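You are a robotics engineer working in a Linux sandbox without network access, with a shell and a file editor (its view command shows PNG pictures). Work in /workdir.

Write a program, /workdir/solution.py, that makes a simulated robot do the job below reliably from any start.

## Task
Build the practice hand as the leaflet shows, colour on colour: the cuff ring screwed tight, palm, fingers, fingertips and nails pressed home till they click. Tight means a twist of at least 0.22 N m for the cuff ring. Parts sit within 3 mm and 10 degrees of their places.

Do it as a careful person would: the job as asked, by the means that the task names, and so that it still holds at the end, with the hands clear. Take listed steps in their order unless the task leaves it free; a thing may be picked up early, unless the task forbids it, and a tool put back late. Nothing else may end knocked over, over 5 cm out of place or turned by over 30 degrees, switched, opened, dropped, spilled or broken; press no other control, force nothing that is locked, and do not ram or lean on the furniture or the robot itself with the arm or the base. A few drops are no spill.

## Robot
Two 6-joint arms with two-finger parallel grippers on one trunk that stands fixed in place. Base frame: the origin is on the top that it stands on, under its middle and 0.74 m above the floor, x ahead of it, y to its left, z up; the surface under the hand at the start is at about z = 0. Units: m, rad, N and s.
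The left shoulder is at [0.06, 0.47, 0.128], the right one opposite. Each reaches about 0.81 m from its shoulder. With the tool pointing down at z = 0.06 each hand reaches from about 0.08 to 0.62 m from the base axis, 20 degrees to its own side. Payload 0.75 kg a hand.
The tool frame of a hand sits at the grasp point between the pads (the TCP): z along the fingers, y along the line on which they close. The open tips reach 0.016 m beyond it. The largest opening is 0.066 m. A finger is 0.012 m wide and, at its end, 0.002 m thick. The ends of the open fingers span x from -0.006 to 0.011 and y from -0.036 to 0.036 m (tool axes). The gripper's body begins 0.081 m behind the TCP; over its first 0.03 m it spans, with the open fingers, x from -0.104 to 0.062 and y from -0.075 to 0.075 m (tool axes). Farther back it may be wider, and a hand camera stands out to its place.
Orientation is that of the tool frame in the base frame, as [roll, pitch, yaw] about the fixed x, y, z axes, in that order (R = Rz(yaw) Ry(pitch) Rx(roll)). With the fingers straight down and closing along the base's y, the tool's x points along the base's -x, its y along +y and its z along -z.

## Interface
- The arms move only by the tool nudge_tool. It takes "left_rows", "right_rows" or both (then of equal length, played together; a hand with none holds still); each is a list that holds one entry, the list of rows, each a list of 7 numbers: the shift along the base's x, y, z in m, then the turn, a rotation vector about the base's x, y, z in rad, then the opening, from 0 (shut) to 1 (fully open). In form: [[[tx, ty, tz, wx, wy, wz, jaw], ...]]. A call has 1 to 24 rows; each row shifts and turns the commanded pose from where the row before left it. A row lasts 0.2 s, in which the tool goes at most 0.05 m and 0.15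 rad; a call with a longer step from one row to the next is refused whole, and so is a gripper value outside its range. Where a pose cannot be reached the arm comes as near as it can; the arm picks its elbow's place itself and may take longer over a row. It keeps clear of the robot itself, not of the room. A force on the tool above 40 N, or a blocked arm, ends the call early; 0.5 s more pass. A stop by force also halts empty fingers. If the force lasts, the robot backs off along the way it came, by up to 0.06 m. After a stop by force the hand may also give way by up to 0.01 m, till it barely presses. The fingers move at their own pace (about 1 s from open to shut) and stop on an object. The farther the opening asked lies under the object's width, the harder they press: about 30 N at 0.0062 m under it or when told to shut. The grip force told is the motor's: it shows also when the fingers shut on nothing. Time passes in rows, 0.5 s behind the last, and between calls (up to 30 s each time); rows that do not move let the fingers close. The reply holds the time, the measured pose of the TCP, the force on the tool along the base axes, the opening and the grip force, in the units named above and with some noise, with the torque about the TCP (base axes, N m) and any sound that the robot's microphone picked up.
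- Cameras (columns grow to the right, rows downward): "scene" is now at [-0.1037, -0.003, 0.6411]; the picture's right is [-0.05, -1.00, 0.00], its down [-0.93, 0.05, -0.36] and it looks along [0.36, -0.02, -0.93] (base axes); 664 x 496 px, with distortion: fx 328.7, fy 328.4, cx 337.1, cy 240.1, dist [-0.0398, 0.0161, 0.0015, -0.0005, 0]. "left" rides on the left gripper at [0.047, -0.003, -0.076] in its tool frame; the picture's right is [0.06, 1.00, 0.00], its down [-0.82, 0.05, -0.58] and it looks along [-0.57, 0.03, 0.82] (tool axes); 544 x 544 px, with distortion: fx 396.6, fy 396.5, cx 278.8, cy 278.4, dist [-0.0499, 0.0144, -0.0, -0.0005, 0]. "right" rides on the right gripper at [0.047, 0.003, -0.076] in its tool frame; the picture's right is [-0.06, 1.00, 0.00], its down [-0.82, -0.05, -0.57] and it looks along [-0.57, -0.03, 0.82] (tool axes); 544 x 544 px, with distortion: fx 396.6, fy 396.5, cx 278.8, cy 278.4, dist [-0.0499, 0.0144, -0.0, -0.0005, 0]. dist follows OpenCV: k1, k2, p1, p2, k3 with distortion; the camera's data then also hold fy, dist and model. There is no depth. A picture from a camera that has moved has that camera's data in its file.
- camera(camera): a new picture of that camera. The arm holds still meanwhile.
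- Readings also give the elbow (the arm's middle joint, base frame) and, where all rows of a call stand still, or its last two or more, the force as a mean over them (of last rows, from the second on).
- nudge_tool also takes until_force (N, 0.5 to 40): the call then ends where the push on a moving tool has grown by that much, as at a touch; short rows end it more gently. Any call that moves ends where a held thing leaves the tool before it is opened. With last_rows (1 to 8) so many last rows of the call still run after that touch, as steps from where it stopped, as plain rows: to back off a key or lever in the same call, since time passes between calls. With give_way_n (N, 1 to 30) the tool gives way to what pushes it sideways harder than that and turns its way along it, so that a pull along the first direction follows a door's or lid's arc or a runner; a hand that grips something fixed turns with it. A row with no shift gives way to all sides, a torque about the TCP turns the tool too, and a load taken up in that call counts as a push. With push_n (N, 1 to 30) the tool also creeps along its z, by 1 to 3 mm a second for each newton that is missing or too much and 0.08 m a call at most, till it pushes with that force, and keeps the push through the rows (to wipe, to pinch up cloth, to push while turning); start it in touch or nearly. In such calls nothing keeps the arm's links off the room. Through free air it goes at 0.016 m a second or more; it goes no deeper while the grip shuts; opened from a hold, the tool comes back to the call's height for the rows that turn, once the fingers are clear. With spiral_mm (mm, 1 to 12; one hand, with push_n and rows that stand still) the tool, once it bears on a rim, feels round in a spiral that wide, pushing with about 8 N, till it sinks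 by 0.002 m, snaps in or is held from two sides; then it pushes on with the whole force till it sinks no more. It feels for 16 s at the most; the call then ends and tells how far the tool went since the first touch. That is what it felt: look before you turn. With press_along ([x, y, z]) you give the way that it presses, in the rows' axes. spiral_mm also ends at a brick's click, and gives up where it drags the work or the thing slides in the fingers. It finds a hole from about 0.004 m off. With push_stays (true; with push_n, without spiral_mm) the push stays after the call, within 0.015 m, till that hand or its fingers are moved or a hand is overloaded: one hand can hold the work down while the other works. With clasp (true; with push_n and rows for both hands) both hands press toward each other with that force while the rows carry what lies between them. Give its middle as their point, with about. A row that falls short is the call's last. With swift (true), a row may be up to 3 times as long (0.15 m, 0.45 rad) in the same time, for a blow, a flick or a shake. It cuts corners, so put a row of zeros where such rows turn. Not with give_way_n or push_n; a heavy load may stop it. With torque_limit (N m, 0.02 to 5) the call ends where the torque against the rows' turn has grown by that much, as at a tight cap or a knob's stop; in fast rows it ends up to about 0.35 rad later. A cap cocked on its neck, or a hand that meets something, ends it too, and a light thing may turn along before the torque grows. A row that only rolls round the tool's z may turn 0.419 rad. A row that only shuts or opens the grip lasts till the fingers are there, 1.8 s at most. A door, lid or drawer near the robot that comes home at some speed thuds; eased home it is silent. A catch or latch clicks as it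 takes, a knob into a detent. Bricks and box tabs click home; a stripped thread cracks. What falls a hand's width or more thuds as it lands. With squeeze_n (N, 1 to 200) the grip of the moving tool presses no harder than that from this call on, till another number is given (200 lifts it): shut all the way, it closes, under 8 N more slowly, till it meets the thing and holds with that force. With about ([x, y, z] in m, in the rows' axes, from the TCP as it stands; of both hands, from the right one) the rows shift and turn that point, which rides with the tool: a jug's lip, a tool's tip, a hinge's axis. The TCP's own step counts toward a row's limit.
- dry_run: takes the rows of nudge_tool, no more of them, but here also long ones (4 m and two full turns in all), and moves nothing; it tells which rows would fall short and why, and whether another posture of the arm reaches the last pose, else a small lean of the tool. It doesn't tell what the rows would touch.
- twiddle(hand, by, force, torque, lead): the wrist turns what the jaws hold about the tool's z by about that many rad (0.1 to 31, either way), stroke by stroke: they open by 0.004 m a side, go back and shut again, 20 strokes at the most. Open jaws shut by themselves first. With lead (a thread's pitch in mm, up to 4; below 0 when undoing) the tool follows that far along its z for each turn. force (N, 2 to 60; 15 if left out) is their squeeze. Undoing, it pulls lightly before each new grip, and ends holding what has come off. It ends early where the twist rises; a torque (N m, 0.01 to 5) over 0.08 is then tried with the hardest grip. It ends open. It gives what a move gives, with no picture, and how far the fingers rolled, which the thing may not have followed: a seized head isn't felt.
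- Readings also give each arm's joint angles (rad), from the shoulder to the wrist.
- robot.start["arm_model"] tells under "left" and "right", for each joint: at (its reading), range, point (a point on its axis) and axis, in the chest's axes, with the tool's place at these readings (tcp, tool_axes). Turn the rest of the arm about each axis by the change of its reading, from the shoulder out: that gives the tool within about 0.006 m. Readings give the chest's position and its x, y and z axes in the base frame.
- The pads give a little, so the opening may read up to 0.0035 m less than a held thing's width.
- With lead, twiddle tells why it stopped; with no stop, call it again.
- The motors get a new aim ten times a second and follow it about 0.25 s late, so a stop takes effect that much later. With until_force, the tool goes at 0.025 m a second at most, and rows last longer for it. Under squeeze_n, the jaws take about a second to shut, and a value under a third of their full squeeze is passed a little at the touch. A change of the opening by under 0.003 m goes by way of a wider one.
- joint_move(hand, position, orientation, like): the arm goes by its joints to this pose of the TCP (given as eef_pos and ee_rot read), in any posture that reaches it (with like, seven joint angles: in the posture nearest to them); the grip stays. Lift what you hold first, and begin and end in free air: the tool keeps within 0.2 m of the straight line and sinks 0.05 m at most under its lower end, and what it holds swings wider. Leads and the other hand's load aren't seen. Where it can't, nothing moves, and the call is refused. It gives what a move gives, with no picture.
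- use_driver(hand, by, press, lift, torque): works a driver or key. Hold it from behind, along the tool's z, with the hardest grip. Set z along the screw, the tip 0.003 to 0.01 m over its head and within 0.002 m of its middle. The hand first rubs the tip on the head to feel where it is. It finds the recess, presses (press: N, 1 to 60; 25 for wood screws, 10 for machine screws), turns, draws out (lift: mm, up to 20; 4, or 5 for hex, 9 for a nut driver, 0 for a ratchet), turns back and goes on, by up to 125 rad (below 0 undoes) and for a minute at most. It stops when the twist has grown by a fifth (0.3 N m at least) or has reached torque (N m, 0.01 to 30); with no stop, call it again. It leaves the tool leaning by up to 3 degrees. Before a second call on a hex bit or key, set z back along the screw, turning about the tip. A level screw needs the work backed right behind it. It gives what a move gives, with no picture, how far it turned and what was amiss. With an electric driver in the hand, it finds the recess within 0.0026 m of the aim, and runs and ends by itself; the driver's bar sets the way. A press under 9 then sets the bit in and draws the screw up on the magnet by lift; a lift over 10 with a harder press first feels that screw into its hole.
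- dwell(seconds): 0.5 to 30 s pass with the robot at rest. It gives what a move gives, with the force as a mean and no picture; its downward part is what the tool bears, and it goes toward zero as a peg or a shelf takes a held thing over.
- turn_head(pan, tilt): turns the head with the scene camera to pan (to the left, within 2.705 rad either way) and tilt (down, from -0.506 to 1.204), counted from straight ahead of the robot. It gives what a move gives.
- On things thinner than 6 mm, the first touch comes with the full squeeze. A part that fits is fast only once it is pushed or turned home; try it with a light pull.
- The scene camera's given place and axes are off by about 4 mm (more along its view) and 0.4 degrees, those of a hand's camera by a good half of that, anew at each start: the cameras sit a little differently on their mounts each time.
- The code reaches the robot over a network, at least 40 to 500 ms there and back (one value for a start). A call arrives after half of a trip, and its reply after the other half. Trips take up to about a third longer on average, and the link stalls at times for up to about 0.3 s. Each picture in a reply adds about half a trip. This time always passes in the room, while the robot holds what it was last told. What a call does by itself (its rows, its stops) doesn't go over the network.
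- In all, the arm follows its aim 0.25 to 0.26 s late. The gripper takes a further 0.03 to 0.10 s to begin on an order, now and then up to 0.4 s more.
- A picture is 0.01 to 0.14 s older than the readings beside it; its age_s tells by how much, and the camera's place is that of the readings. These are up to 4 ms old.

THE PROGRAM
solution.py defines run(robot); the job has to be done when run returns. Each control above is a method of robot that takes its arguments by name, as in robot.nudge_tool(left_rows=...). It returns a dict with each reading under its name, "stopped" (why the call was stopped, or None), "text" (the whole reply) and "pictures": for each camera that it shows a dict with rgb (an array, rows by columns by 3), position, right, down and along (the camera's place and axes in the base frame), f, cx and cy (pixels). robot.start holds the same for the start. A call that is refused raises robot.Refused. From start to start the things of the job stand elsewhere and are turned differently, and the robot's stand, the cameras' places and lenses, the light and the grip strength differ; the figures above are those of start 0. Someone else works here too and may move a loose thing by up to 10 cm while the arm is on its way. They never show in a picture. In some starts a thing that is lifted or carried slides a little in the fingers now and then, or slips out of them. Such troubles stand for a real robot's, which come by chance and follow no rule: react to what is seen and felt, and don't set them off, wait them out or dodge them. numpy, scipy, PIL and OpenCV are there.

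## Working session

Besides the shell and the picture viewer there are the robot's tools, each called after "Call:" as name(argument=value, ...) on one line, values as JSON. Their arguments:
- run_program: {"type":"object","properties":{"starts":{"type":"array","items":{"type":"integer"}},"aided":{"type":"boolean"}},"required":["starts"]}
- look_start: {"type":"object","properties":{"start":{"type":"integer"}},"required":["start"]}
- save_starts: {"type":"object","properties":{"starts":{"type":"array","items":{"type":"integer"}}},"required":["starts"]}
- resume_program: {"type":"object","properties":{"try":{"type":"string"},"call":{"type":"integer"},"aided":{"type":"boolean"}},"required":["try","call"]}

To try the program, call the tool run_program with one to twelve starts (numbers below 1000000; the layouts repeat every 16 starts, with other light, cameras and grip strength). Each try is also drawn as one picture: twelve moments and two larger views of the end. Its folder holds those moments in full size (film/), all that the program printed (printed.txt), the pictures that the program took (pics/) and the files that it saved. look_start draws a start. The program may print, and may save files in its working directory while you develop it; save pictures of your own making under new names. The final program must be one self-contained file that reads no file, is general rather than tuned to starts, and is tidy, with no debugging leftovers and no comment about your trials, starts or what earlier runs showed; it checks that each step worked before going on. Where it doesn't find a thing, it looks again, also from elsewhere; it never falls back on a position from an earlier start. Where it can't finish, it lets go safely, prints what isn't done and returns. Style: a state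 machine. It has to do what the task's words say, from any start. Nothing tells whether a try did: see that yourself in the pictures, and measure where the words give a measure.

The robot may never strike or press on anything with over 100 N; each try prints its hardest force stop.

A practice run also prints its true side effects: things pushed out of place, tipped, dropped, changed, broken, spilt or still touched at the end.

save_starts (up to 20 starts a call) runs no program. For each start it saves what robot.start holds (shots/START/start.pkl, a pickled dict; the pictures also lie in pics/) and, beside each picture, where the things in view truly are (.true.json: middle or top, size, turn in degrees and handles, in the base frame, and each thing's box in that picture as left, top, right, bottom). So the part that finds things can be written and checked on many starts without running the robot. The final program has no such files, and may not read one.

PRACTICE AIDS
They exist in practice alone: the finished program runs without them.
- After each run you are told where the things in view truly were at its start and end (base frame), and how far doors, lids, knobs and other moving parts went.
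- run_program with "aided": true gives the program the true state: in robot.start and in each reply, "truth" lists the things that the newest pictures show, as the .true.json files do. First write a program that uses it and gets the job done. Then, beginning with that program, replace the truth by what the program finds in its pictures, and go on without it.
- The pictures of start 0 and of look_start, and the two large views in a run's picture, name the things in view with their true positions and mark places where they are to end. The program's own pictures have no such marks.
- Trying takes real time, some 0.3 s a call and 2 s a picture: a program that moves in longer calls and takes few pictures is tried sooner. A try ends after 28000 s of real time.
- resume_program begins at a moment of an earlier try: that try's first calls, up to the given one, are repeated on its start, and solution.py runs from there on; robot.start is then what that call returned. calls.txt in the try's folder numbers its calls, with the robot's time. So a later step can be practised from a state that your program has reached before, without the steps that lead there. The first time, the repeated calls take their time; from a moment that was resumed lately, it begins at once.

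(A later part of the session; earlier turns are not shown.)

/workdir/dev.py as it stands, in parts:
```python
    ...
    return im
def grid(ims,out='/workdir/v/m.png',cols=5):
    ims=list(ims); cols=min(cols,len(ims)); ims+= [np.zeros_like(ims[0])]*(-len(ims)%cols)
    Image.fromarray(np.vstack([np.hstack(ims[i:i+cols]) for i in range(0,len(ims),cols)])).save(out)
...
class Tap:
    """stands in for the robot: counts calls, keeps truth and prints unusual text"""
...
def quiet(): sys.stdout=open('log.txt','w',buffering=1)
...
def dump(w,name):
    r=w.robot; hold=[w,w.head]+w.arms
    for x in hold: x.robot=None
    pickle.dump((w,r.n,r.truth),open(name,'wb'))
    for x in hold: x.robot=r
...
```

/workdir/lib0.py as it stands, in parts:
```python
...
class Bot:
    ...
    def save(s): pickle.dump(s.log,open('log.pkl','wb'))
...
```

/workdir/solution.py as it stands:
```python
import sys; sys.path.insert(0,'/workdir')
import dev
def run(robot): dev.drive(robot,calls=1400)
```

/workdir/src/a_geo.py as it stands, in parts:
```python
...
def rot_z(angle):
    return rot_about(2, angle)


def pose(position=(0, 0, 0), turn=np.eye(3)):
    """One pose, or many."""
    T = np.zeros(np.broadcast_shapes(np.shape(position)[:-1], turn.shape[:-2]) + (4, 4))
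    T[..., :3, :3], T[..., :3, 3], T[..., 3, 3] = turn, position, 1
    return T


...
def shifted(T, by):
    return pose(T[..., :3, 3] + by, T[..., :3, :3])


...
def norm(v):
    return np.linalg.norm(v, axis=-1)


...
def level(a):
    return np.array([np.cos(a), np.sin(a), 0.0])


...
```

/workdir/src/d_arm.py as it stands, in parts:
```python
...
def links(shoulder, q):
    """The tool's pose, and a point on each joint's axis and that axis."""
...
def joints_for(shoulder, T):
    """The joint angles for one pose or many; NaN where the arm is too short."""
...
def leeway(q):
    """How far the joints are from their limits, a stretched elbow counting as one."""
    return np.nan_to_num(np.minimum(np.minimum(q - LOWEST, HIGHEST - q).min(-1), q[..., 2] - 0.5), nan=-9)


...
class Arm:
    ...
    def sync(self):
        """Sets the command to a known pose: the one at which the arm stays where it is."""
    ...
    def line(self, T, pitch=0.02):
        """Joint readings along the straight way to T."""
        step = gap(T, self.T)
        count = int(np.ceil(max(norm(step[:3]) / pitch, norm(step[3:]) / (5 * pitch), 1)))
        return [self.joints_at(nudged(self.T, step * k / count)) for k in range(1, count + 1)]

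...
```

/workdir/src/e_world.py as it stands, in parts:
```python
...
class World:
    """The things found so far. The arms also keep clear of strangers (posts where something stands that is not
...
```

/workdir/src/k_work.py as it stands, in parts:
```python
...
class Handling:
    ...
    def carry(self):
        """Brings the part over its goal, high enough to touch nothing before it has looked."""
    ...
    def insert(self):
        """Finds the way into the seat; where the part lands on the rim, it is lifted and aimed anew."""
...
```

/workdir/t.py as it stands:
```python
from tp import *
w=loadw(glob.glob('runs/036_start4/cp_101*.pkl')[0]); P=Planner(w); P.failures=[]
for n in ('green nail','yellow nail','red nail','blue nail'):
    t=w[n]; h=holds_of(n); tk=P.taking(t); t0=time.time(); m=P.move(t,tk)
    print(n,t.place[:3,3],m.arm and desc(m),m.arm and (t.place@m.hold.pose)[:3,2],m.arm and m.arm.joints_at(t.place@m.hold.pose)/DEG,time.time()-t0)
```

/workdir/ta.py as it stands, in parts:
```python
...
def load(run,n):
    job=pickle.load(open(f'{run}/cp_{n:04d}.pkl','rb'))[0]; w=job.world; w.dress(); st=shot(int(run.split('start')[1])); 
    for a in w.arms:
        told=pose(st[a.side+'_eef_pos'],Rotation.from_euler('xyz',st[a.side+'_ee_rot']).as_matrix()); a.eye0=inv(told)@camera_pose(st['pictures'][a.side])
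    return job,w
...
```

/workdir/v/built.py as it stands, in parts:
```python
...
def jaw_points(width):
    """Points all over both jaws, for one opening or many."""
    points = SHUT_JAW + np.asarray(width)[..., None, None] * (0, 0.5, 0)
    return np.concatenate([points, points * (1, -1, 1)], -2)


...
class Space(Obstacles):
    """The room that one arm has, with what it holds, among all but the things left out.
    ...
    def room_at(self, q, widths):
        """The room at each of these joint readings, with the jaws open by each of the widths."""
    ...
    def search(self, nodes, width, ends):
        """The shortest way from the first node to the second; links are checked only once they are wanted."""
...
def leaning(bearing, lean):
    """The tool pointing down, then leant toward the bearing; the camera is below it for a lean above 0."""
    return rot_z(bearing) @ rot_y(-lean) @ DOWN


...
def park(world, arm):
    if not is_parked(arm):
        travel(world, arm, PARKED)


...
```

```bash
cd /workdir; cat runs/027*/solution.py; python3 -c "
import pickle,glob
d=pickle.load(open(glob.glob('runs/027*/dry.pkl')[0],'rb')); print(len(d)); 
for x in d[:3]: print(x)
from collections import Counter
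import re
print(Counter(re.sub(r'[-\d.]+','#',x[-1])[:260] for x in d).most_common(6))"; cat /tmp/t.py; cat src/i_move.py
```

```text
import sys; sys.path.insert(0,'/workdir')
from dev import *
def run(robot):
    quiet(); r=Tap(robot); w=World(r); rng=np.random.default_rng(int(abs(robot.start['right_eef_pos'][0])*1e4)); log=[]
    for a in w.arms: a.sync()
    w.strangers=[(pose([.3,0,.06]),(.25,.36,.06),0)]
    for a in sorted(w.arms,key=lambda a:-abs(a.T[1,3])): park(w,a)
    w.strangers=[]
    for a in w.arms:
        s=np.sign(a.shoulder[1]); sp=Space(w,a); n=0; T0=links(a.shoulder,a.aim)[0]
        while n<150:
            R=leaning(rng.uniform(0,6.28),rng.uniform(-15,62)*DEG)
            if n%3:
                b=rng.uniform(-1,2)*s; E=pose(level(b)*rng.uniform(-.04,.1)+[0,0,rng.uniform(.03,.27)],R); S=shifted(E,.18*level(np.clip(b*s,-.2,1.3)*s))
            else:
                b=rng.uniform(-2.4,.6)*s; E=pose(a.shoulder*[1,1,0]+level(b)*rng.uniform(.03,.15)+[0,0,rng.uniform(.02,.2)],R); S=shifted(E,.18*level(b))
            P=np.array([shifted(S,(E[:3,3]-S[:3,3])*k/13) for k in range(14)]); q=joints_for(a.shoulder,P)
            good=(leeway(q)>0)&(np.abs(q-q[0]).max(1)<1.5); m=14 if good.all() else good.argmin()
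            if m<7 or sp.room_at(q[:1],[.04])[0]<.015: continue
            way=np.r_[links(a.shoulder,np.linspace(a.aim,q[0],11))[0],P[1:m]]
            rows=[list(map(float,np.r_[gap(B,A),.6])) for A,B in zip(way,way[1:])]
            try: d=robot.dry_run(**{a.side+'_rows':[rows]})
            except robot.Refused as e: print(e); n+=1; continue
            log.append((a.side,a.shoulder,way[1:],d['text'])); n+=1
    pickle.dump((log,robot.start),open('dry.pkl','wb'))
    sys.stdout=sys.__stdout__; print(len(log))
2
[('left', array([0.0601, 0.47  , 0.1281]), array([[[-9.76006035e-01,  1.15050371e-01,  1.84866524e-01,
          3.37361600e-01],
        [ 1.13550461e-01,  9.93355923e-01, -1.87163810e-02,
          4.28173476e-01],
        [-1.85791583e-01,  2.72437812e-03, -9.82585399e-01,
          3.29892430e-01],
        [ 0.00000000e+00,  0.00000000e+00,  0.00000000e+00,
          1.00000000e+00]],

       [[-9.54116321e-01,  2.30847332e-01,  1.90713278e-01,
          3.30986492e-01],
        [ 2.27692816e-01,  9.72967633e-01, -3.86000916e-02,
          3.85164077e-01],
        [-1.94468575e-01,  6.59506614e-03, -9.80886578e-01,
          3.06285495e-01],
        [ 0.00000000e+00,  0.00000000e+00,  0.00000000e+00,
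          1.00000000e+00]],

       [[-9.18007811e-01,  3.45496347e-01,  1.94663643e-01,
          3.16216749e-01],
        [ 3.40180755e-01,  9.38366407e-01, -6.12008237e-02,
          3.43940281e-01],
        [-2.03810485e-01,  1.00379911e-02, -9.78958899e-01,
          2.82177796e-01],
        [ 0.00000000e+00,  0.00000000e+00,  0.00000000e+00,
          1.00000000e+00]],

       [[-8.67560312e-01,  4.57169414e-01,  1.95793852e-01,
          2.93609877e-01],
        [ 4.49066992e-01,  8.89288041e-01, -8.66349596e-02,
          3.06306360e-01],
        [-2.13723985e-01,  1.27635039e-02, -9.76810704e-01,
          2.57722293e-01],
        [ 0.00000000e+00,  0.00000000e+00,  0.00000000e+00,
          1.00000000e+00]],

       [[-8.02967147e-01,  5.63901472e-01,  1.93025622e-01,
          2.64121090e-01],
        [ 5.52299681e-01,  8.25714876e-01, -1.14717072e-01,
          2.73901502e-01],
        [-2.24073253e-01,  1.44939499e-02, -9.74464521e-01,
          2.33071178e-01],
        [ 0.00000000e+00,  0.00000000e+00,  0.00000000e+00,
          1.00000000e+00]],

       [[-7.24772992e-01,  6.63623998e-01,  1.85222296e-01,
          2.29056922e-01],
        [ 6.47786092e-01,  7.47916505e-01, -1.44893340e-01,
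          2.48112907e-01],
        [-2.34685510e-01,  1.49696475e-02, -9.71956080e-01,
          2.08375046e-01],
        [ 0.00000000e+00,  0.00000000e+00,  0.00000000e+00,
          1.00000000e+00]],

       [[-6.33895587e-01,  7.54208079e-01,  1.71308371e-01,
          1.90010453e-01],
        [ 7.33468679e-01,  6.56487218e-01, -1.76205079e-01,
          2.30001374e-01],
        [-2.45357050e-01,  1.39537024e-02, -9.69332354e-01,
          1.83782272e-01],
        [ 0.00000000e+00,  0.00000000e+00,  0.00000000e+00,
          1.00000000e+00]],

       [[-5.31627030e-01,  8.33517620e-01,  1.50403049e-01,
          1.48781342e-01],
        [ 8.07408625e-01,  5.52378616e-01, -2.07290079e-01,
          2.20243015e-01],
        [-2.55859362e-01,  1.12357095e-02, -9.66648719e-01,
          1.59438541e-01],
        [ 0.00000000e+00,  0.00000000e+00,  0.00000000e+00,
          1.00000000e+00]],

       [[-4.19612135e-01,  8.99473404e-01,  1.21955940e-01,
          1.07284547e-01],
        [ 8.67870321e-01,  4.36925141e-01, -2.36426577e-01,
          2.19089973e-01],
        [-2.65945035e-01,  6.63448046e-03, -9.63965364e-01,
          1.35486558e-01],
        [ 0.00000000e+00,  0.00000000e+00,  0.00000000e+00,
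          1.00000000e+00]],

       [[-2.99803707e-01,  9.50128326e-01,  8.58714224e-02,
          6.74520159e-02],
        [ 9.13399347e-01,  3.11859205e-01, -2.61620851e-01,
          2.26352150e-01],
        [-2.75353175e-01, -1.54784228e-16, -9.61343138e-01,
          1.12065865e-01],
        [ 0.00000000e+00,  0.00000000e+00,  0.00000000e+00,
          1.00000000e+00]],

       [[-2.99803707e-01,  9.50128326e-01,  8.58714224e-02,
          6.70344015e-02],
        [ 9.13399347e-01,  3.11859205e-01, -2.61620851e-01,
          2.40192004e-01],
        [-2.75353175e-01,  0.00000000e+00, -9.61343138e-01,
          1.12065865e-01],
        [ 0.00000000e+00,  0.00000000e+00,  0.00000000e+00,
          1.00000000e+00]],

       [[-2.99803707e-01,  9.50128326e-01,  8.58714224e-02,
          6.66167872e-02],
        [ 9.13399347e-01,  3.11859205e-01, -2.61620851e-01,
          2.54031859e-01],
        [-2.75353175e-01,  0.00000000e+00, -9.61343138e-01,
          1.12065865e-01],
        [ 0.00000000e+00,  0.00000000e+00,  0.00000000e+00,
          1.00000000e+00]],

       [[-2.99803707e-01,  9.50128326e-01,  8.58714224e-02,
          6.61991729e-02],
        [ 9.13399347e-01,  3.11859205e-01, -2.61620851e-01,
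          2.67871713e-01],
        [-2.75353175e-01,  0.00000000e+00, -9.61343138e-01,
          1.12065865e-01],
        [ 0.00000000e+00,  0.00000000e+00,  0.00000000e+00,
          1.00000000e+00]],

       [[-2.99803707e-01,  9.50128326e-01,  8.58714224e-02,
          6.57815586e-02],
        [ 9.13399347e-01,  3.11859205e-01, -2.61620851e-01,
          2.81711568e-01],
        [-2.75353175e-01,  0.00000000e+00, -9.61343138e-01,
          1.12065865e-01],
        [ 0.00000000e+00,  0.00000000e+00,  0.00000000e+00,
          1.00000000e+00]],

       [[-2.99803707e-01,  9.50128326e-01,  8.58714224e-02,
          6.53639443e-02],
        [ 9.13399347e-01,  3.11859205e-01, -2.61620851e-01,
          2.95551422e-01],
        [-2.75353175e-01,  0.00000000e+00, -9.61343138e-01,
          1.12065865e-01],
        [ 0.00000000e+00,  0.00000000e+00,  0.00000000e+00,
          1.00000000e+00]],

       [[-2.99803707e-01,  9.50128326e-01,  8.58714224e-02,
          6.49463300e-02],
        [ 9.13399347e-01,  3.11859205e-01, -2.61620851e-01,
          3.09391277e-01],
        [-2.75353175e-01,  0.00000000e+00, -9.61343138e-01,
          1.12065865e-01],
        [ 0.00000000e+00,  0.00000000e+00,  0.00000000e+00,
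          1.00000000e+00]],

       [[-2.99803707e-01,  9.50128326e-01,  8.58714224e-02,
          6.45287157e-02],
        [ 9.13399347e-01,  3.11859205e-01, -2.61620851e-01,
          3.23231132e-01],
        [-2.75353175e-01,  0.00000000e+00, -9.61343138e-01,
          1.12065865e-01],
        [ 0.00000000e+00,  0.00000000e+00,  0.00000000e+00,
          1.00000000e+00]],

       [[-2.99803707e-01,  9.50128326e-01,  8.58714224e-02,
          6.41111013e-02],
        [ 9.13399347e-01,  3.11859205e-01, -2.61620851e-01,
          3.37070986e-01],
        [-2.75353175e-01,  0.00000000e+00, -9.61343138e-01,
          1.12065865e-01],
        [ 0.00000000e+00,  0.00000000e+00,  0.00000000e+00,
          1.00000000e+00]],

       [[-2.99803707e-01,  9.50128326e-01,  8.58714224e-02,
          6.36934870e-02],
        [ 9.13399347e-01,  3.11859205e-01, -2.61620851e-01,
          3.50910841e-01],
        [-2.75353175e-01,  0.00000000e+00, -9.61343138e-01,
          1.12065865e-01],
        [ 0.00000000e+00,  0.00000000e+00,  0.00000000e+00,
          1.00000000e+00]],

       [[-2.99803707e-01,  9.50128326e-01,  8.58714224e-02,
          6.32758727e-02],
        [ 9.13399347e-01,  3.11859205e-01, -2.61620851e-01,
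          3.64750695e-01],
        [-2.75353175e-01,  0.00000000e+00, -9.61343138e-01,
          1.12065865e-01],
        [ 0.00000000e+00,  0.00000000e+00,  0.00000000e+00,
          1.00000000e+00]],

       [[-2.99803707e-01,  9.50128326e-01,  8.58714224e-02,
          6.28582584e-02],
        [ 9.13399347e-01,  3.11859205e-01, -2.61620851e-01,
          3.78590550e-01],
        [-2.75353175e-01,  0.00000000e+00, -9.61343138e-01,
          1.12065865e-01],
        [ 0.00000000e+00,  0.00000000e+00,  0.00000000e+00,
          1.00000000e+00]],

       [[-2.99803707e-01,  9.50128326e-01,  8.58714224e-02,
          6.24406441e-02],
        [ 9.13399347e-01,  3.11859205e-01, -2.61620851e-01,
          3.92430404e-01],
        [-2.75353175e-01,  0.00000000e+00, -9.61343138e-01,
          1.12065865e-01],
        [ 0.00000000e+00,  0.00000000e+00,  0.00000000e+00,
          1.00000000e+00]],

       [[-2.99803707e-01,  9.50128326e-01,  8.58714224e-02,
          6.20230298e-02],
        [ 9.13399347e-01,  3.11859205e-01, -2.61620851e-01,
          4.06270259e-01],
        [-2.75353175e-01,  0.00000000e+00, -9.61343138e-01,
          1.12065865e-01],
        [ 0.00000000e+00,  0.00000000e+00,  0.00000000e+00,
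          1.00000000e+00]]]), "left hand would fall short: row 22, 23 (row 22: the arm would meet the robot's body; short by 0.013 m and 0.0 rad; no clear posture reaches the last pose from here)"), ('left', array([0.0601, 0.47  , 0.1281]), array([[[-9.46975867e-01,  2.61577112e-01,  1.86585428e-01,
          3.60713263e-01],
        [ 2.46946094e-01,  9.64042428e-01, -9.81826012e-02,
          4.20974470e-01],
        [-2.05558591e-01, -4.69000110e-02, -9.77520360e-01,
          3.33226909e-01],
        [ 0.00000000e+00,  0.00000000e+00,  0.00000000e+00,
          1.00000000e+00]],

       [[-8.52237329e-01,  4.93398542e-01,  1.73923584e-01,
          3.75972357e-01],
        [ 4.60900906e-01,  8.65403144e-01, -1.96590320e-01,
          3.65488291e-01],
        [-2.47511394e-01, -8.73800715e-02, -9.64936699e-01,
          3.13271558e-01],
        [ 0.00000000e+00,  0.00000000e+00,  0.00000000e+00,
          1.00000000e+00]],

       [[-7.16219735e-01,  6.83292735e-01,  1.41916631e-01,
          3.80540065e-01],
        [ 6.29727207e-01,  7.20423775e-01, -2.90573966e-01,
          3.07043935e-01],
        [-3.00787195e-01, -1.18746045e-01, -9.46269750e-01,
          2.93134312e-01],
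        [ 0.00000000e+00,  0.00000000e+00,  0.00000000e+00,
          1.00000000e+00]],

       [[-5.55893347e-01,  8.25907267e-01,  9.41263623e-02,
          3.74521216e-01],
        [ 7.48532378e-01,  5.46598561e-01, -3.75405503e-01,
          2.47953049e-01],
        [-3.61499468e-01, -1.38228792e-01, -9.22068835e-01,
          2.72857540e-01],
        [ 0.00000000e+00,  0.00000000e+00,  0.00000000e+00,
          1.00000000e+00]],

       [[-3.86532561e-01,  9.21609774e-01,  3.50428942e-02,
          3.58477104e-01],
        [ 8.18354994e-01,  3.60252901e-01, -4.47786725e-01,
          1.90321843e-01],
        [-4.25308927e-01, -1.44406622e-01, -8.93453437e-01,
          2.52374436e-01],
        [ 0.00000000e+00,  0.00000000e+00,  0.00000000e+00,
          1.00000000e+00]],

       [[-2.20157194e-01,  9.74987699e-01, -3.04925859e-02,
          3.33318064e-01],
        [ 8.44662371e-01,  1.74906560e-01, -5.05918150e-01,
          1.35984493e-01],
        [-4.87930620e-01, -1.37137460e-01, -8.62042358e-01,
          2.31522198e-01],
        [ 0.00000000e+00,  0.00000000e+00,  0.00000000e+00,
          1.00000000e+00]],

       [[-6.47990991e-02,  9.93093902e-01, -9.78037729e-02,
          3.00198178e-01],
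        [ 8.35579763e-01,  4.17338358e-04, -5.49368988e-01,
          8.64762124e-02],
        [-5.45534175e-01, -1.17321469e-01, -8.29836211e-01,
          2.10064516e-01],
        [ 0.00000000e+00,  0.00000000e+00,  0.00000000e+00,
          1.00000000e+00]],

       [[ 7.54762840e-02,  9.83772891e-01, -1.62770484e-01,
          2.60425011e-01],
        [ 8.00184510e-01, -1.57156309e-01, -5.78797585e-01,
          4.30380330e-02],
        [-5.94985782e-01, -8.65609289e-02, -7.99061403e-01,
          1.87721756e-01],
        [ 0.00000000e+00,  0.00000000e+00,  0.00000000e+00,
          1.00000000e+00]],

       [[ 1.99975413e-01,  9.54306118e-01, -2.22057804e-01,
          2.15392470e-01],
        [ 7.47103287e-01, -2.95143841e-01, -5.95589448e-01,
          6.64169119e-03],
        [-6.33913647e-01, -4.67968694e-02, -7.71986749e-01,
          1.64206611e-01],
        [ 0.00000000e+00,  0.00000000e+00,  0.00000000e+00,
          1.00000000e+00]],

       [[ 3.10438943e-01,  9.10495835e-01, -2.73175764e-01,
          1.66539194e-01],
        [ 6.83533003e-01, -4.13518240e-01, -6.01485910e-01,
         -2.19783193e-02],
        [-6.60613576e-01, -1.30240117e-16, -7.50726117e-01,
          1.39262561e-01],
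        [ 0.00000000e+00,  0.00000000e+00,  0.00000000e+00,
          1.00000000e+00]],

       [[ 3.10438943e-01,  9.10495835e-01, -2.73175764e-01,
          1.52969041e-01],
        [ 6.83533003e-01, -4.13518240e-01, -6.01485910e-01,
         -1.92275132e-02],
        [-6.60613576e-01,  0.00000000e+00, -7.50726117e-01,
          1.39262561e-01],
        [ 0.00000000e+00,  0.00000000e+00,  0.00000000e+00,
          1.00000000e+00]],

       [[ 3.10438943e-01,  9.10495835e-01, -2.73175764e-01,
          1.39398889e-01],
        [ 6.83533003e-01, -4.13518240e-01, -6.01485910e-01,
         -1.64767071e-02],
        [-6.60613576e-01,  0.00000000e+00, -7.50726117e-01,
          1.39262561e-01],
        [ 0.00000000e+00,  0.00000000e+00,  0.00000000e+00,
          1.00000000e+00]],

       [[ 3.10438943e-01,  9.10495835e-01, -2.73175764e-01,
          1.25828736e-01],
        [ 6.83533003e-01, -4.13518240e-01, -6.01485910e-01,
         -1.37259010e-02],
        [-6.60613576e-01,  0.00000000e+00, -7.50726117e-01,
          1.39262561e-01],
        [ 0.00000000e+00,  0.00000000e+00,  0.00000000e+00,
< truncated lines 348-61113 >
...,  0.00000000e+00,  0.00000000e+00,
          1.00000000e+00]],

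       [[ 9.77011272e-01, -2.12965416e-01,  9.73174104e-03,
         -2.80319857e-03],
        [-2.12954852e-01, -9.77059738e-01, -2.12118482e-03,
          1.60028526e-02],
        [ 9.96023136e-03,  0.00000000e+00, -9.99950396e-01,
          3.50632770e-02],
        [ 0.00000000e+00,  0.00000000e+00,  0.00000000e+00,
          1.00000000e+00]]]), "right hand would fall short: row 15, 16, 17, 18, 19, 20, 21, 22, 23 (row 15: the arm would meet the robot's body; short by 0.005 m and 0.0 rad; no clear posture reaches the last pose from here)")]
{'stopped': None, 'text': 'clock: 0.0\nleft_eef_pos: [0.2792, 0.3119, 0.3069]\nleft_ee_rot: [3.131, -0.016, 3.138]\nleft_wrist_force: [-0.2, -0.3, -0.2]\nleft_torque: [-0.01, 0.04, 0.03]\nleft_grip_width: 0.0659\nleft_gripper_force: 0.1\nleft_joint angles: [0.625, -0.251, 0.0, 1.576, 0.0, 1.836, 0.621]\nleft_elbow: [0.0462, 0.48, 0.433]\nright_eef_pos: [0.2864, 0.0089, 0.2109]\nright_ee_rot: [-3.123, -0.01, -3.133]\nright_wrist_force: [-0.6, -1.5, -0.4]\nright_torque: [0.04, -0.03, 0.0]\nright_grip_width: 0.0659\nright_gripper_force: 0.1\nright_joint angles: [1.129, 0.815, 0.0, 0.344, 0.002, 2.005, 1.119]\nright_elbow: [0.1711, -0.2361, 0.2898]\nchest position: [0.0001, -0.0, 0.1281]\nchest axes: [[1.0, -0.0004, 0.0], [0.0004, 1.0, 0.0], [0.0, 0.0, 1.0]]\nhead pan, tilt: [-0.054, 1.201]', 'clock': 0.0, 'left_eef_pos': [0.2792, 0.3119, 0.3069], 'left_ee_rot': [3.131, -0.016, 3.138], 'left_wrist_force': [-0.2, -0.3, -0.2], 'left_torque': [-0.01, 0.04, 0.03], 'left_grip_width': 0.0659, 'left_gripper_force': 0.1, 'left_joint angles': [0.625, -0.251, 0.0, 1.576, 0.0, 1.836, 0.621], 'left_elbow': [0.0462, 0.48, 0.433], 'right_eef_pos': [0.2864, 0.0089, 0.2109], 'right_ee_rot': [-3.123, -0.01, -3.133], 'right_wrist_force': [-0.6, -1.5, -0.4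], 'right_torque': [0.04, -0.03, 0.0], 'right_grip_width': 0.0659, 'right_gripper_force': 0.1, 'right_joint angles': [1.129, 0.815, 0.0, 0.344, 0.002, 2.005, 1.119], 'right_elbow': [0.1711, -0.2361, 0.2898], 'chest position': [0.0001, -0.0, 0.1281], 'chest axes': [[1.0, -0.0004, 0.0], [0.0004, 1.0, 0.0], [0.0, 0.0, 1.0]], 'head pan, tilt': [-0.054, 1.201], 'truth': [{'name': 'practice hand base', 'centre': [0.161, -0.006, 0.019], 'size': [0.12, 0.12, 0.038], 'yaw': 76.0, 'tilt': 0, 'foot_top_z': [0.0, 0.038]}, {'name': 'wrist piece', 'centre': [0.105, 0.125, 0.025], 'size': [0.049, 0.049, 0.049], 'yaw': 120.0, 'tilt': 0, 'foot_top_z': [0.0, 0.049]}, {'name': 'cuff ring', 'centre': [0.31, -0.044, 0.008], 'size': [0.058, 0.058, 0.015], 'yaw': 93.0, 'tilt': 0, 'foot_top_z': [0.0, 0.015]}, {'name': 'palm piece', 'centre': [0.065, -0.289, 0.055], 'size': [0.123, 0.032, 0.109], 'yaw': -166.0, 'tilt': 0, 'foot_top_z': [0.0, 0.109]}, {'name': 'red-banded finger', 'centre': [0.054, 0.218, 0.019], 'size': [0.026, 0.021, 0.037], 'yaw': 170.0, 'tilt': 0, 'foot_top_z': [0.0, 0.037]}, {'name': 'red-banded fingertip', 'centre': [0.148, 0.193, 0.018], 'size': [0.02, 0.02, 0.036], 'yaw': -58.0, 'tilt': 0, 'foot_top_z': [0.0, 0.036]}, {'name': 'red nail tip', 'centre': [0.229, -0.234, 0.03], 'size': [0.017, 0.007, 0.036], 'yaw': -88.0, 'tilt': 0, 'foot_top_z': [0.012, 0.048]}, {'name': 'yellow-banded finger', 'centre': [0.263, 0.134, 0.035], 'size': [0.022, 0.018, 0.049], 'yaw': 67.0, 'tilt': 0, 'foot_top_z': [0.01, 0.059]}, {'name': 'yellow-banded fingertip', 'centre': [0.199, 0.234, 0.03], 'size': [0.018, 0.017, 0.04], 'yaw': -155.0, 'tilt': 0, 'foot_top_z': [0.01, 0.05]}, {'name': 'yellow nail tip', 'centre': [0.232, -0.33, 0.03], 'size': [0.014, 0.006, 0.036], 'yaw': -88.0, 'tilt': 0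, 'foot_top_z': [0.012, 0.048]}, {'name': 'green-banded finger', 'centre': [0.35, 0.019, 0.027], 'size': [0.02, 0.019, 0.054], 'yaw': 103.0, 'tilt': 0, 'foot_top_z': [0.0, 0.054]}, {'name': 'green-banded fingertip', 'centre': [0.348, 0.207, 0.022], 'size': [0.018, 0.018, 0.043], 'yaw': 138.0, 'tilt': 0, 'foot_top_z': [0.0, 0.043]}, {'name': 'green nail tip', 'centre': [0.228, -0.186, 0.03], 'size': [0.015, 0.006, 0.036], 'yaw': -88.0, 'tilt': 0, 'foot_top_z': [0.012, 0.048]}, {'name': 'blue-banded finger', 'centre': [0.374, 0.389, 0.026], 'size': [0.02, 0.018, 0.051], 'yaw': 104.0, 'tilt': 0, 'foot_top_z': [0.0, 0.051]}, {'name': 'blue-banded fingertip', 'centre': [0.351, 0.058, 0.021], 'size': [0.017, 0.017, 0.041], 'yaw': 96.0, 'tilt': 0, 'foot_top_z': [0.0, 0.041]}, {'name': 'blue nail tip', 'centre': [0.226, -0.138, 0.03], 'size': [0.014, 0.006, 0.036], 'yaw': -88.0, 'tilt': 0, 'foot_top_z': [0.012, 0.048]}], 'pictures': {'scene': {'position': array([-0.1037, -0.003 ,  0.6411]), 'right': array([-0.0549, -0.9985,  0.    ]), 'down': array([-0.9306,  0.0512, -0.3624]), 'along': array([ 0.3618, -0.0199, -0.932 ]), 'f': 328.7, 'cx': 337.1, 'cy': 240.1, 'fy': 328.4, 'dist': array([-0.0398,  0.0161,  0.0015, -0.0005,  0.    ]), 'model': 'radial', 'age_s': 0.021, 'rgb': array([[[ 33,  32,  28],
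        [ 32,  29,  27],
        [ 31,  28,  26],
        ...,
        [162, 166, 164],
        [161, 165, 161],
        [160, 162, 157]],

       [[ 34,  31,  29],
        [ 31,  29,  26],
        [ 31,  28,  26],
        ...,
        [161, 165, 162],
        [161, 165, 161],
        [160, 164, 160]],

       [[ 34,  32,  31],
        [ 30,  28,  26],
        [ 29,  26,  26],
        ...,
        [160, 165, 161],
        [160, 164, 160],
        [160, 164, 161]],

       ...,

       [[135, 107,  80],
        [139, 111,  83],
        [138, 110,  81],
        ...,
        [151, 122,  91],
        [151, 122,  91],
        [152, 123,  92]],

       [[137, 108,  82],
        [140, 111,  85],
        [138, 110,  81],
        ...,
        [156, 125,  96],
        [154, 125,  95],
        [154, 126,  95]],

       [[137, 110,  83],
        [139, 111,  85],
        [137, 110,  83],
        ...,
        [155, 125,  96],
        [156, 128,  98],
        [155, 128,  98]]], shape=(496, 664, 3), dtype=uint8)}, 'right': {'position': array([0.2399, 0.0132, 0.2868]), 'right': array([ 0.0507,  0.9985, -0.0191]), 'down': array([ 0.8224, -0.0309,  0.568 ]), 'along': array([ 0.5666, -0.0445, -0.8228]), 'f': 396.6, 'cx': 278.8, 'cy': 278.4, 'fy': 396.5, 'dist': array([-0.0499,  0.0144, -0.    , -0.0005,  0.    ]), 'model': 'radial', 'age_s': 0.037, 'rgb': array([[[52, 53, 54],
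        [49, 49, 55],
        [52, 53, 58],
        ...,
        [60, 60, 62],
        [61, 61, 63],
        [60, 60, 63]],

       [[50, 50, 55],
        [49, 50, 54],
        [52, 53, 57],
        ...,
        [60, 59, 64],
        [60, 60, 63],
        [60, 60, 64]],

       [[53, 53, 58],
        [50, 49, 55],
        [51, 51, 55],
        ...,
        [58, 57, 64],
        [59, 59, 63],
        [60, 61, 65]],

       ...,

       [[11, 11, 11],
        [10,  9,  8],
        [12, 11,  8],
        ...,
        [29, 30, 28],
        [31, 32, 30],
        [26, 27, 27]],

       [[12, 12, 13],
        [11, 11,  9],
        [10, 10,  7],
        ...,
        [27, 27, 25],
        [30, 30, 28],
        [28, 29, 30]],

       [[12, 10, 10],
        [ 8,  7,  5],
        [10,  8,  6],
        ...,
        [28, 28, 26],
        [29, 29, 27],
        [29, 28, 28]]], shape=(544, 544, 3), dtype=uint8)}, 'left': {'position': array([0.2325, 0.3085, 0.3834]), 'right': array([-0.0564,  0.9983,  0.012 ]), 'down': array([0.8251, 0.0398, 0.5636]), 'along': array([ 0.5622,  0.0417, -0.826 ]), 'f': 396.6, 'cx': 278.8, 'cy': 278.4, 'fy': 396.5, 'dist': array([-0.0499,  0.0144, -0.    , -0.0005,  0.    ]), 'model': 'radial', 'age_s': 0.041, 'rgb': array([[[176, 169, 152],
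        [182, 175, 158],
        [182, 174, 159],
        ...,
        [169, 165, 149],
        [172, 167, 152],
        [173, 165, 152]],

       [[182, 175, 159],
        [184, 177, 162],
        [183, 175, 160],
        ...,
        [169, 164, 150],
        [170, 165, 153],
        [172, 167, 154]],

       [[183, 177, 159],
        [184, 176, 162],
        [184, 176, 162],
        ...,
        [171, 165, 151],
        [170, 164, 152],
        [172, 169, 154]],

       ...,

       [[ 31,  31,  28],
        [ 34,  33,  30],
        [ 34,  33,  30],
        ...,
        [ 24,  23,  18],
        [ 22,  20,  17],
        [ 18,  17,  14]],

       [[ 27,  29,  24],
        [ 31,  31,  27],
        [ 32,  32,  29],
        ...,
        [ 19,  19,  15],
        [ 19,  17,  14],
        [ 16,  15,  12]],

       [[ 29,  31,  28],
        [ 31,  33,  30],
        [ 32,  32,  29],
        ...,
        [ 18,  18,  15],
        [ 22,  21,  17],
        [ 20,  20,  16]]], shape=(544, 544, 3), dtype=uint8)}}, 'arm_model': {'left': {'at': [0.6243, -0.2515, 0.0, 1.57586, 0.00087, 1.83644, 0.62116], 'range': [[-3.05433, 3.05433], [-1.81514, 1.22173], [0.0, 0.0], [0.03491, 3.10669], [-3.05433, 3.05433], [-1.8326, 2.19911], [-3.05433, 3.05433]], 'point': [[0.06, 0.47, -0.048], [0.06, 0.47, 0.0], [0.06, 0.47, 0.0], [0.0462, 0.4799, 0.3054], [0.2036, 0.3665, 0.3542], [0.2823, 0.3099, 0.3786], [0.2806, 0.311, 0.2739]], 'axis': [[0.0, 0.0, -1.0], [0.5845, 0.8114, 0.0], [0.0, 0.0, 0.0], [0.5845, 0.8114, 0.0], [-0.7869, 0.5669, -0.2439], [0.5847, 0.8113, -0.0008], [0.0161, -0.0107, 0.9998]], 'slides': [False, False, False, False, False, False, False], 'tcp': [0.2791, 0.312, 0.1789], 'tool_axes': [[-0.9999, 0.0025, 0.0154], [0.0027, 0.9999, 0.0106], [-0.0153, 0.0107, -0.9998]]}, 'right': {'at':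 [1.12853, 0.81577, 0.0, 0.34296, 0.00192, 2.00503, 1.11911], 'range': [[-3.05433, 3.05433], [-1.81514, 1.22173], [0.0, 0.0], [0.03491, 3.10669], [-3.05433, 3.05433], [-1.8326, 2.19911], [-3.05433, 3.05433]], 'point': [[0.06, -0.47, -0.048], [0.06, -0.47, 0.0], [0.06, -0.47, 0.0], [0.171, -0.2357, 0.1623], [0.2494, -0.07, 0.2424], [0.2886, 0.0128, 0.2824], [0.2875, 0.0108, 0.1777]], 'axis': [[0.0, 0.0, 1.0], [-0.9038, 0.428, 0.0], [0.0, 0.0, 0.0], [-0.9038, 0.428, 0.0], [0.3922, 0.8281, 0.4005], [-0.9041, 0.4273, 0.0018], [-0.0111, -0.0193, -0.9998]], 'slides': [False, False, False, False, False, False, False], 'tcp': [0.2865, 0.0089, 0.0827], 'tool_axes': [[-0.9999, -0.0094, 0.0105], [-0.0096, 0.9998, -0.0192], [-0.0103, -0.0193, -0.9998]]}}}
import sys; sys.path.insert(0,'/workdir')
from dev import *
job,n,tr=pickle.load(open('/workdir/runs/040_start17/cp_0703.pkl','rb')); w=revive(job.world); p=job.planner; t=w['yellow nail']; h=holds_of(t.name); a=w.arms[1]
print(t.place[:3,3],heading(t.place[:3,0])/DEG, a.shoulder)
tk=p.taking(t); se=p.seating(t); F=furniture(w)
for k in range(len(h.poses)):
    if abs(h.lean[k])>70: continue
    T=t.place@h.poses[k]; way=np.array(way_to_take(T)); q=a.joints_at(way); s=p.space(a,[t.name])
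    r=s.room_at(np.nan_to_num(q),[gape(h.width[k])])
    TT=links(a.shoulder,np.nan_to_num(q)+a.offsets)[0]
    print('L%d b%d'%(h.lean[k],h.bearing[k]*10),'take %.1f seat'%tk[1,k],se[:,k],'q',q[0],'lee',leeway(q),'room',r*1e3,'foot',np.array([Obstacles([b]).hand_room(TT,[.018]).min() for b in F[7:9]])*1e3)
m=p.move(t,tk); print(m.cost)
# ---------------------------------------------------------------- getting about

SIGHT = np.array([-0.44, 0.0, 0.9])         # a line of sight between the open jaws, in the tool's frame


def travel(world, arm, goal, jaw=None):
    """Takes the arm round everything to these joint readings."""
    if leeway(goal) < -0.05:
        raise Unreachable(f"the {arm.side} arm does not reach there")
    width = arm.width if jaw is None else max(arm.width, jaw * OPENING)
    for _ in range(3):
        path = Space(world, arm, load=arm.held, at_once=True).route(arm.q, goal, width)
        if path is None:
            raise Unreachable(f"the {arm.side} arm finds no free way")
        arm.follow([q for q in path for _ in range(2)][:-1], jaw=jaw, pace=0.75)
        if np.abs(arm.q - goal).max() < 2.5 * DEG:
            return
        arm.sync()
    raise Trouble(f"the {arm.side} arm does not get where it should")


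def is_parked(arm):
    return np.abs(arm.q - PARKED).max() < 0.1


def park(world, arm):
    if not is_parked(arm):
        travel(world, arm, PARKED)


def withdraw(world, arm):
    """Opens the jaws a little and takes them back from whatever they are at."""
    if is_parked(arm):
        return
    arm.relax()
    arm.grip(loosened(arm.width))
    ways = [back_off(arm.T, 0.04), shifted(arm.T, 0.04 * UP), shifted(arm.T, -0.04 * arm.T[:3, 2])]
    strain = Space(world, arm, at_once=True).strain([np.array(ways)], [arm.width])
    if strain.min() < np.inf:
        arm.go(ways[strain.argmin()], pace=0.4)


def take_turn(world, arm):
    """One arm works at a time."""
    for other in world.arms:
        if other is not arm:
            park(world, other)


def viewpoint(world, point, distance, arms, shun=(), leave_out=()):
    """An arm and its joint readings for a clear look at the point, not from the bearings to be shunned."""
    bearing, lean, far = (a.ravel() for a in np.meshgrid(BEARINGS[::2], np.array([0, 10, 22, 35]) * DEG,
                                                         distance * np.array([1, 1.2, 1.5])))
    turn, best = leaning(bearing, lean), (np.inf, None, None)
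    for arm in arms:
        space = Space(world, arm)
        eye = point - far[:, None] * (turn @ SIGHT)
        T = pose(eye - turn @ arm.eye[:3, 3], turn)
        q = arm.joints_at(T)
        cost = (space.strain([T, shifted(T, -0.015 * UP)], [OPENING]) + 3 * np.abs(lean - 10 * DEG)
                + 5 * (far / distance - 1) + 0.8 * np.nan_to_num(sweep(q, arm.q)) + 1.5 * is_parked(arm))
        ray = np.linspace(np.broadcast_to(point, eye.shape), eye, 12, axis=1)[:, 2:]
        cost += 3 * (Space(world, arm, leave_out).room(ray, 0.012) < 0)
        for seen in shun:
            cost += 4 * np.clip(1 - np.abs(wrap(bearing - seen)) / (100 * DEG), 0, 1)
        if cost.min() < best[0]:
            best = cost.min(), arm, q[cost.argmin()]
    if best[1] is None:
        raise Unreachable("no arm can look there")
    return best[1:]


def look_at(world, point, distance, arms=None, shun=(), leave_out=()):
    shun = list(shun)
    for _ in range(3):
        arm, q = viewpoint(world, point, distance, arms or world.arms, shun, leave_out)
        try:
            take_turn(world, arm)
            travel(world, arm, q, jaw=1.0)
            return arm.picture()
        except Unreachable:
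            shun.append(heading((arm.pose_at(q) @ arm.eye)[:3, 2]))
    raise Unreachable("no arm can look there")Traceback (most recent call last):
  File "<string>", line 7, in <module>
    print(Counter(re.sub(r'[-\d.]+','#',x[-1])[:260] for x in d).most_common(6))
          ~~~~~~~^^^^^^^^^^^^^^^^^^^^^^^^^^^^^^^^^^^^^^^^^^^^^^^
    self.update(iterable, **kwds)
    ~~~~~~~~~~~^^^^^^^^^^^^^^^^^^
    _count_elements(self, iterable)
    ~~~~~~~~~~~~~~~^^^^^^^^^^^^^^^^
  File "<string>", line 7, in <genexpr>
    print(Counter(re.sub(r'[-\d.]+','#',x[-1])[:260] for x in d).most_common(6))
                  ~~~~~~^^^^^^^^^^^^^^^^^^^^^^
    return _compile(pattern, flags).sub(repl, string, count)
           ~~~~~~~~~~~~~~~~~~~~~~~~~~~~^^^^^^^^^^^^^^^^^^^^^
TypeError: expected string or bytes-like object, got 'tuple'
```

```bash
cd /workdir; cat > ex_foot.py <<'E'
from dev import *
def go(robot):
    quiet(); r=Tap(robot); w=World(r); rng=np.random.default_rng(int(abs(robot.start['right_eef_pos'][0])*1e4)); log=[]
    for a in w.arms: a.sync()
    w.strangers=[(pose([.3,0,.06]),(.25,.36,.06),0)]
    for a in sorted(w.arms,key=lambda a:-abs(a.T[1,3])): park(w,a)
    w.strangers=[]
    for a in w.arms:
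        s=np.sign(a.shoulder[1]); sp=Space(w,a); n=0
        while n<200:
            b=rng.uniform(-2.0,0.2)*s; kind=n%3
            if kind==0: R=leaning(b+rng.uniform(-.4,.4),rng.uniform(15,50)*DEG*rng.choice([1]))@rot_z(rng.uniform(0,6.28)); z=rng.uniform(.018,.12)
            else: R=leaning(rng.uniform(0,6.28),rng.uniform(-24,42)*DEG); z=rng.uniform(.02,.06)
            S=pose(a.shoulder*[1,1,0]+level(b)*.215+[0,0,z],R)
            P=np.array([shifted(S,-level(b)*.011*k) for k in range(15)]); q=joints_for(a.shoulder,P)
            good=(leeway(q)>-0.02)&(np.abs(q-q[0]).max(1)<1.5); m=15 if good.all() else good.argmin()
            if m<9 or sp.room_at(q[:1],[.02])[0]<.001: continue
            way=np.r_[links(a.shoulder,np.linspace(a.aim,q[0],11))[0],P[1:m]]
            rows=[list(map(float,np.r_[gap(B,A),.3])) for A,B in zip(way,way[1:])]
            try: d=robot.dry_run(**{a.side+'_rows':[rows]})
            except robot.Refused as e: print(e); n+=1; continue
            log.append((a.side,a.shoulder,way[1:],d['text'],kind)); n+=1
    pickle.dump(log,open('dry.pkl','wb'))
    sys.stdout=sys.__stdout__; print(len(log))
E
cp solution.py stub.py
cat > solution.py <<'E'
import sys; sys.path.insert(0,'/workdir')
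import ex_foot
def run(robot): ex_foot.go(robot)
E
```

```text
(no output)
```

Call:
run_program(starts=[17,30], aided=true)

```text
start 17: the program ran to its end; ended at 39 s after 404 calls; force stops 0; side effects: none; picture: runs/041_start17/film.png
truly, at the start (base frame, m): practice hand base middle [0.25, 0.002, 0.019], turned -44.0 degrees; wrist piece middle [0.019, 0.181, 0.025], turned 35.0 degrees; cuff ring middle [0.078, -0.312, 0.008], turned -67.0 degrees; palm piece middle [0.351, -0.262, 0.055], turned -95.0 degrees; red-banded finger middle [0.37, 0.191, 0.019], turned -16.0 degrees; red-banded fingertip middle [0.165, 0.119, 0.018], turned -79.0 degrees; red nail tip middle [0.162, -0.278, 0.03], turned -93.0 degrees; yellow-banded finger middle [0.06, 0.295, 0.025], turned 18.0 degrees; yellow-banded fingertip middle [0.365, -0.074, 0.02], turned 157.0 degrees; yellow nail tip middle [0.157, -0.374, 0.03], turned -93.0 degrees; green-banded finger middle [0.089, 0.23, 0.027], turned 77.0 degrees; green-banded fingertip middle [0.33, 0.389, 0.022], turned 131.0 degrees; green nail tip middle [0.165, -0.23, 0.03], turned -93.0 degrees; blue-banded finger middle [0.362, 0.3, 0.026], turned 88.0 degrees; blue-banded fingertip middle [0.102, 0.03, 0.021], turned 52.0 degrees; blue nail tip middle [0.168, -0.182, 0.03], turned -93.0 degrees
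truly, at the end (base frame, m): practice hand base middle [0.25, 0.002, 0.019], turned -44.0 degrees; wrist piece middle [0.019, 0.181, 0.025], turned 35.0 degrees; cuff ring middle [0.078, -0.312, 0.008], turned -67.0 degrees; palm piece middle [0.351, -0.262, 0.055], turned -95.0 degrees; red-banded finger middle [0.37, 0.191, 0.019], turned -16.0 degrees; red-banded fingertip middle [0.165, 0.119, 0.018], turned -79.0 degrees; red nail tip middle [0.162, -0.278, 0.03], turned -93.0 degrees; yellow-banded finger middle [0.06, 0.295, 0.025], turned 18.0 degrees; yellow-banded fingertip middle [0.365, -0.074, 0.02], turned 157.0 degrees; yellow nail tip middle [0.157, -0.374, 0.03], turned -93.0 degrees; green-banded finger middle [0.089, 0.23, 0.027], turned 77.0 degrees; green-banded fingertip middle [0.33, 0.389, 0.022], turned 131.0 degrees; green nail tip middle [0.165, -0.23, 0.03], turned -93.0 degrees; blue-banded finger middle [0.362, 0.3, 0.026], turned 88.0 degrees; blue-banded fingertip middle [0.102, 0.03, 0.021], turned 52.0 degrees; blue nail tip middle [0.168, -0.182, 0.03], turned -93.0 degrees
400

start 30: the program ran to its end; ended at 159 s after 404 calls; force stops 0; side effects: none; picture: runs/041_start30/film.png
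truly, at the start (base frame, m): practice hand base middle [0.229, -0.015, 0.019], turned -87.0 degrees; wrist piece middle [0.017, 0.242, 0.025], turned 124.0 degrees; cuff ring middle [0.063, -0.283, 0.008], turned -13.0 degrees; palm piece middle [0.289, -0.287, 0.055], turned 49.0 degrees; red-banded finger middle [0.121, 0.047, 0.019], turned 84.0 degrees; red-banded fingertip middle [0.286, 0.156, 0.028], turned -65.0 degrees; red nail tip middle [0.156, -0.28, 0.03], turned -94.0 degrees; yellow-banded finger middle [0.179, 0.108, 0.025], turned 150.0 degrees; yellow-banded fingertip middle [0.165, 0.212, 0.008], turned 90.0 degrees; yellow nail tip middle [0.15, -0.375, 0.03], turned -94.0 degrees; green-banded finger middle [0.344, 0.092, 0.027], turned 177.0 degrees; green-banded fingertip middle [0.336, 0.432, 0.022], turned -109.0 degrees; green nail tip middle [0.16, -0.232, 0.03], turned -94.0 degrees; blue-banded finger middle [0.298, 0.078, 0.026], turned -153.0 degrees; blue-banded fingertip middle [0.058, 0.085, 0.021], turned 126.0 degrees; blue nail tip middle [0.164, -0.184, 0.03], turned -94.0 degrees
truly, at the end (base frame, m): practice hand base middle [0.229, -0.015, 0.019], turned -87.0 degrees; wrist piece middle [0.017, 0.242, 0.025], turned 124.0 degrees; cuff ring middle [0.063, -0.283, 0.008], turned -13.0 degrees; palm piece middle [0.289, -0.287, 0.055], turned 49.0 degrees; red-banded finger middle [0.121, 0.047, 0.019], turned 84.0 degrees; red-banded fingertip middle [0.286, 0.156, 0.028], turned -65.0 degrees; red nail tip middle [0.156, -0.28, 0.03], turned -94.0 degrees; yellow-banded finger middle [0.179, 0.108, 0.025], turned 150.0 degrees; yellow-banded fingertip middle [0.165, 0.212, 0.008], turned 90.0 degrees; yellow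 nail tip middle [0.15, -0.375, 0.03], turned -94.0 degrees; green-banded finger middle [0.344, 0.092, 0.027], turned 177.0 degrees; green-banded fingertip middle [0.336, 0.432, 0.022], turned -109.0 degrees; green nail tip middle [0.16, -0.232, 0.03], turned -94.0 degrees; blue-banded finger middle [0.298, 0.078, 0.026], turned -153.0 degrees; blue-banded fingertip middle [0.058, 0.085, 0.021], turned 126.0 degrees; blue nail tip middle [0.164, -0.184, 0.03], turned -94.0 degrees
400
```

```bash
cd /workdir; cat > /tmp/f.py <<'E'
import sys; sys.path.insert(0,'/workdir')
from dev import *
import re
from collections import Counter
L=sum([pickle.load(open(f,'rb')) for f in glob.glob('/workdir/runs/041*/dry.pkl')],[])
print(Counter(re.sub(r'[-\d.]+(, )?','',x[3])[:200].replace('left','').replace('right','') for x in L).most_common(8))
D=[]
for side,sh,way,text,kind in L:
    m=re.search(r'\(row (\d+): (.*?); short by ([\d.]+) m and ([\d.]+) rad',text)
    if not m: D.append((side,sh,way[-1],kind,'free')); continue
    k=int(m.group(1))-1
    if k<11: continue
    d=way[k][:3,3]-way[k-1][:3,3]; d/=norm(d)
    D.append((side,sh,shifted(way[k],-d*float(m.group(3))),kind,m.group(2)))
pickle.dump(D,open('/tmp/foot.pkl','wb')); print(Counter((d[3],d[4]) for d in D))
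import matplotlib; matplotlib.use('Agg'); import matplotlib.pyplot as plt
fig,ax=plt.subplots(1,3,figsize=(15,5))
for side,sh,T,kind,why in D:
    if why=='free': continue
    P=carry(T,jaw_points(.02))-sh*[1,1,0]; P[:,1]*=-np.sign(sh[1]); r=norm(P[:,:2]); 
    G=carry(T,GRIPPER[:,:3])-sh*[1,1,0]; G[:,1]*=-np.sign(sh[1]); rg=norm(G[:,:2])-GRIPPER[:,3]
    k=r.argmin(); 
    if kind==0: ax[0].plot(r[k]*1e3,P[k,2]*1e3,'b.'); ax[1].scatter(P[k,0]*1e3,P[k,1]*1e3,c=[P[k,2]],vmin=0,vmax=.12,s=12,cmap='jet')
    else:
        low=P[:,2]<.08; ax[2].plot(r[low].min()*1e3,rg.min()*1e3,'r.')
for a in ax: a.grid()
ax[1].set_aspect(1); plt.tight_layout(); plt.savefig('/workdir/v/m.png',dpi=80)
E
python3 /tmp/f.py 2>&1 | tail
```

```text
[(" hand would fall short: row  (row : the arm would meet the robot's body; short by  m and  rad; no clear posture reaches the last pose from here)", 769), (" hand would fall short: row  (row : the arm would meet the robot's body; short by  m and  rad; no clear posture reaches the last pose from here; it does with the tool turned by [] rad about the ba", 19), (" hand would fall short: row  (row : the arm would meet the robot's body; short by  m and  rad; no clear posture reaches the last pose from here; it does with the tool turned by [] rad about the b", 9), ('every row is in reach', 2), (" hand would fall short: row  (row : the arm can't take that pose from this posture; short by  m and  rad; no clear posture reaches the last pose from here; it does with the tool turned by [] rad a", 1)]
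Counter({(1, "the arm would meet the robot's body"): 268, (0, "the arm would meet the robot's body"): 265, (2, "the arm would meet the robot's body"): 264, (0, 'free'): 2, (0, "the arm can't take that pose from this posture"): 1})
Traceback (most recent call last):
  File "/tmp/f.py", line 16, in <module>
    import matplotlib; matplotlib.use('Agg'); import matplotlib.pyplot as plt
    ^^^^^^^^^^^^^^^^^
ModuleNotFoundError: No module named 'matplotlib'
```

```bash
cd /workdir; cat > /tmp/f2.py <<'E'
import sys; sys.path.insert(0,'/workdir')
from dev import *
D=[d for d in pickle.load(open('/tmp/foot.pkl','rb')) if 'body' in d[4]]
im=np.full((560,1500,3),255,np.uint8)
def pt(k,x,y,c): cv2.circle(im,(int(k*500+x),int(540-y)),2,c,-1)
for k in range(3):
    for g in range(0,500,40): cv2.line(im,(k*500+g,0),(k*500+g,540),(220,220,220)); cv2.line(im,(k*500,540-g),(k*500+490,540-g),(220,220,220))
for side,sh,T,kind,why in D:
    P=carry(T,jaw_points(.02))-sh*[1,1,0]; P[:,1]*=-np.sign(sh[1]); r=norm(P[:,:2]); 
    G=carry(T,GRIPPER[:,:3])-sh*[1,1,0]; G[:,1]*=-np.sign(sh[1]); rg=norm(G[:,:2])-GRIPPER[:,3]
    k=r.argmin()
    if kind==0:
        z=P[k,2]; c=(int(255*np.clip(z/.1,0,1)),0,int(255*np.clip(1-z/.1,0,1)))
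        pt(0,(r[k]-.05)*4e3,z*4e3,c); pt(1,P[k,0]*2e3+160,P[k,1]*2e3+80,c)
    else: pt(2,(r.min()-.05)*4e3,(rg.min()-.03)*4e3,(255,0,0))
Image.fromarray(im).save('/workdir/v/m.png')
E
python3 /tmp/f2.py
```

```text
(no output)
```

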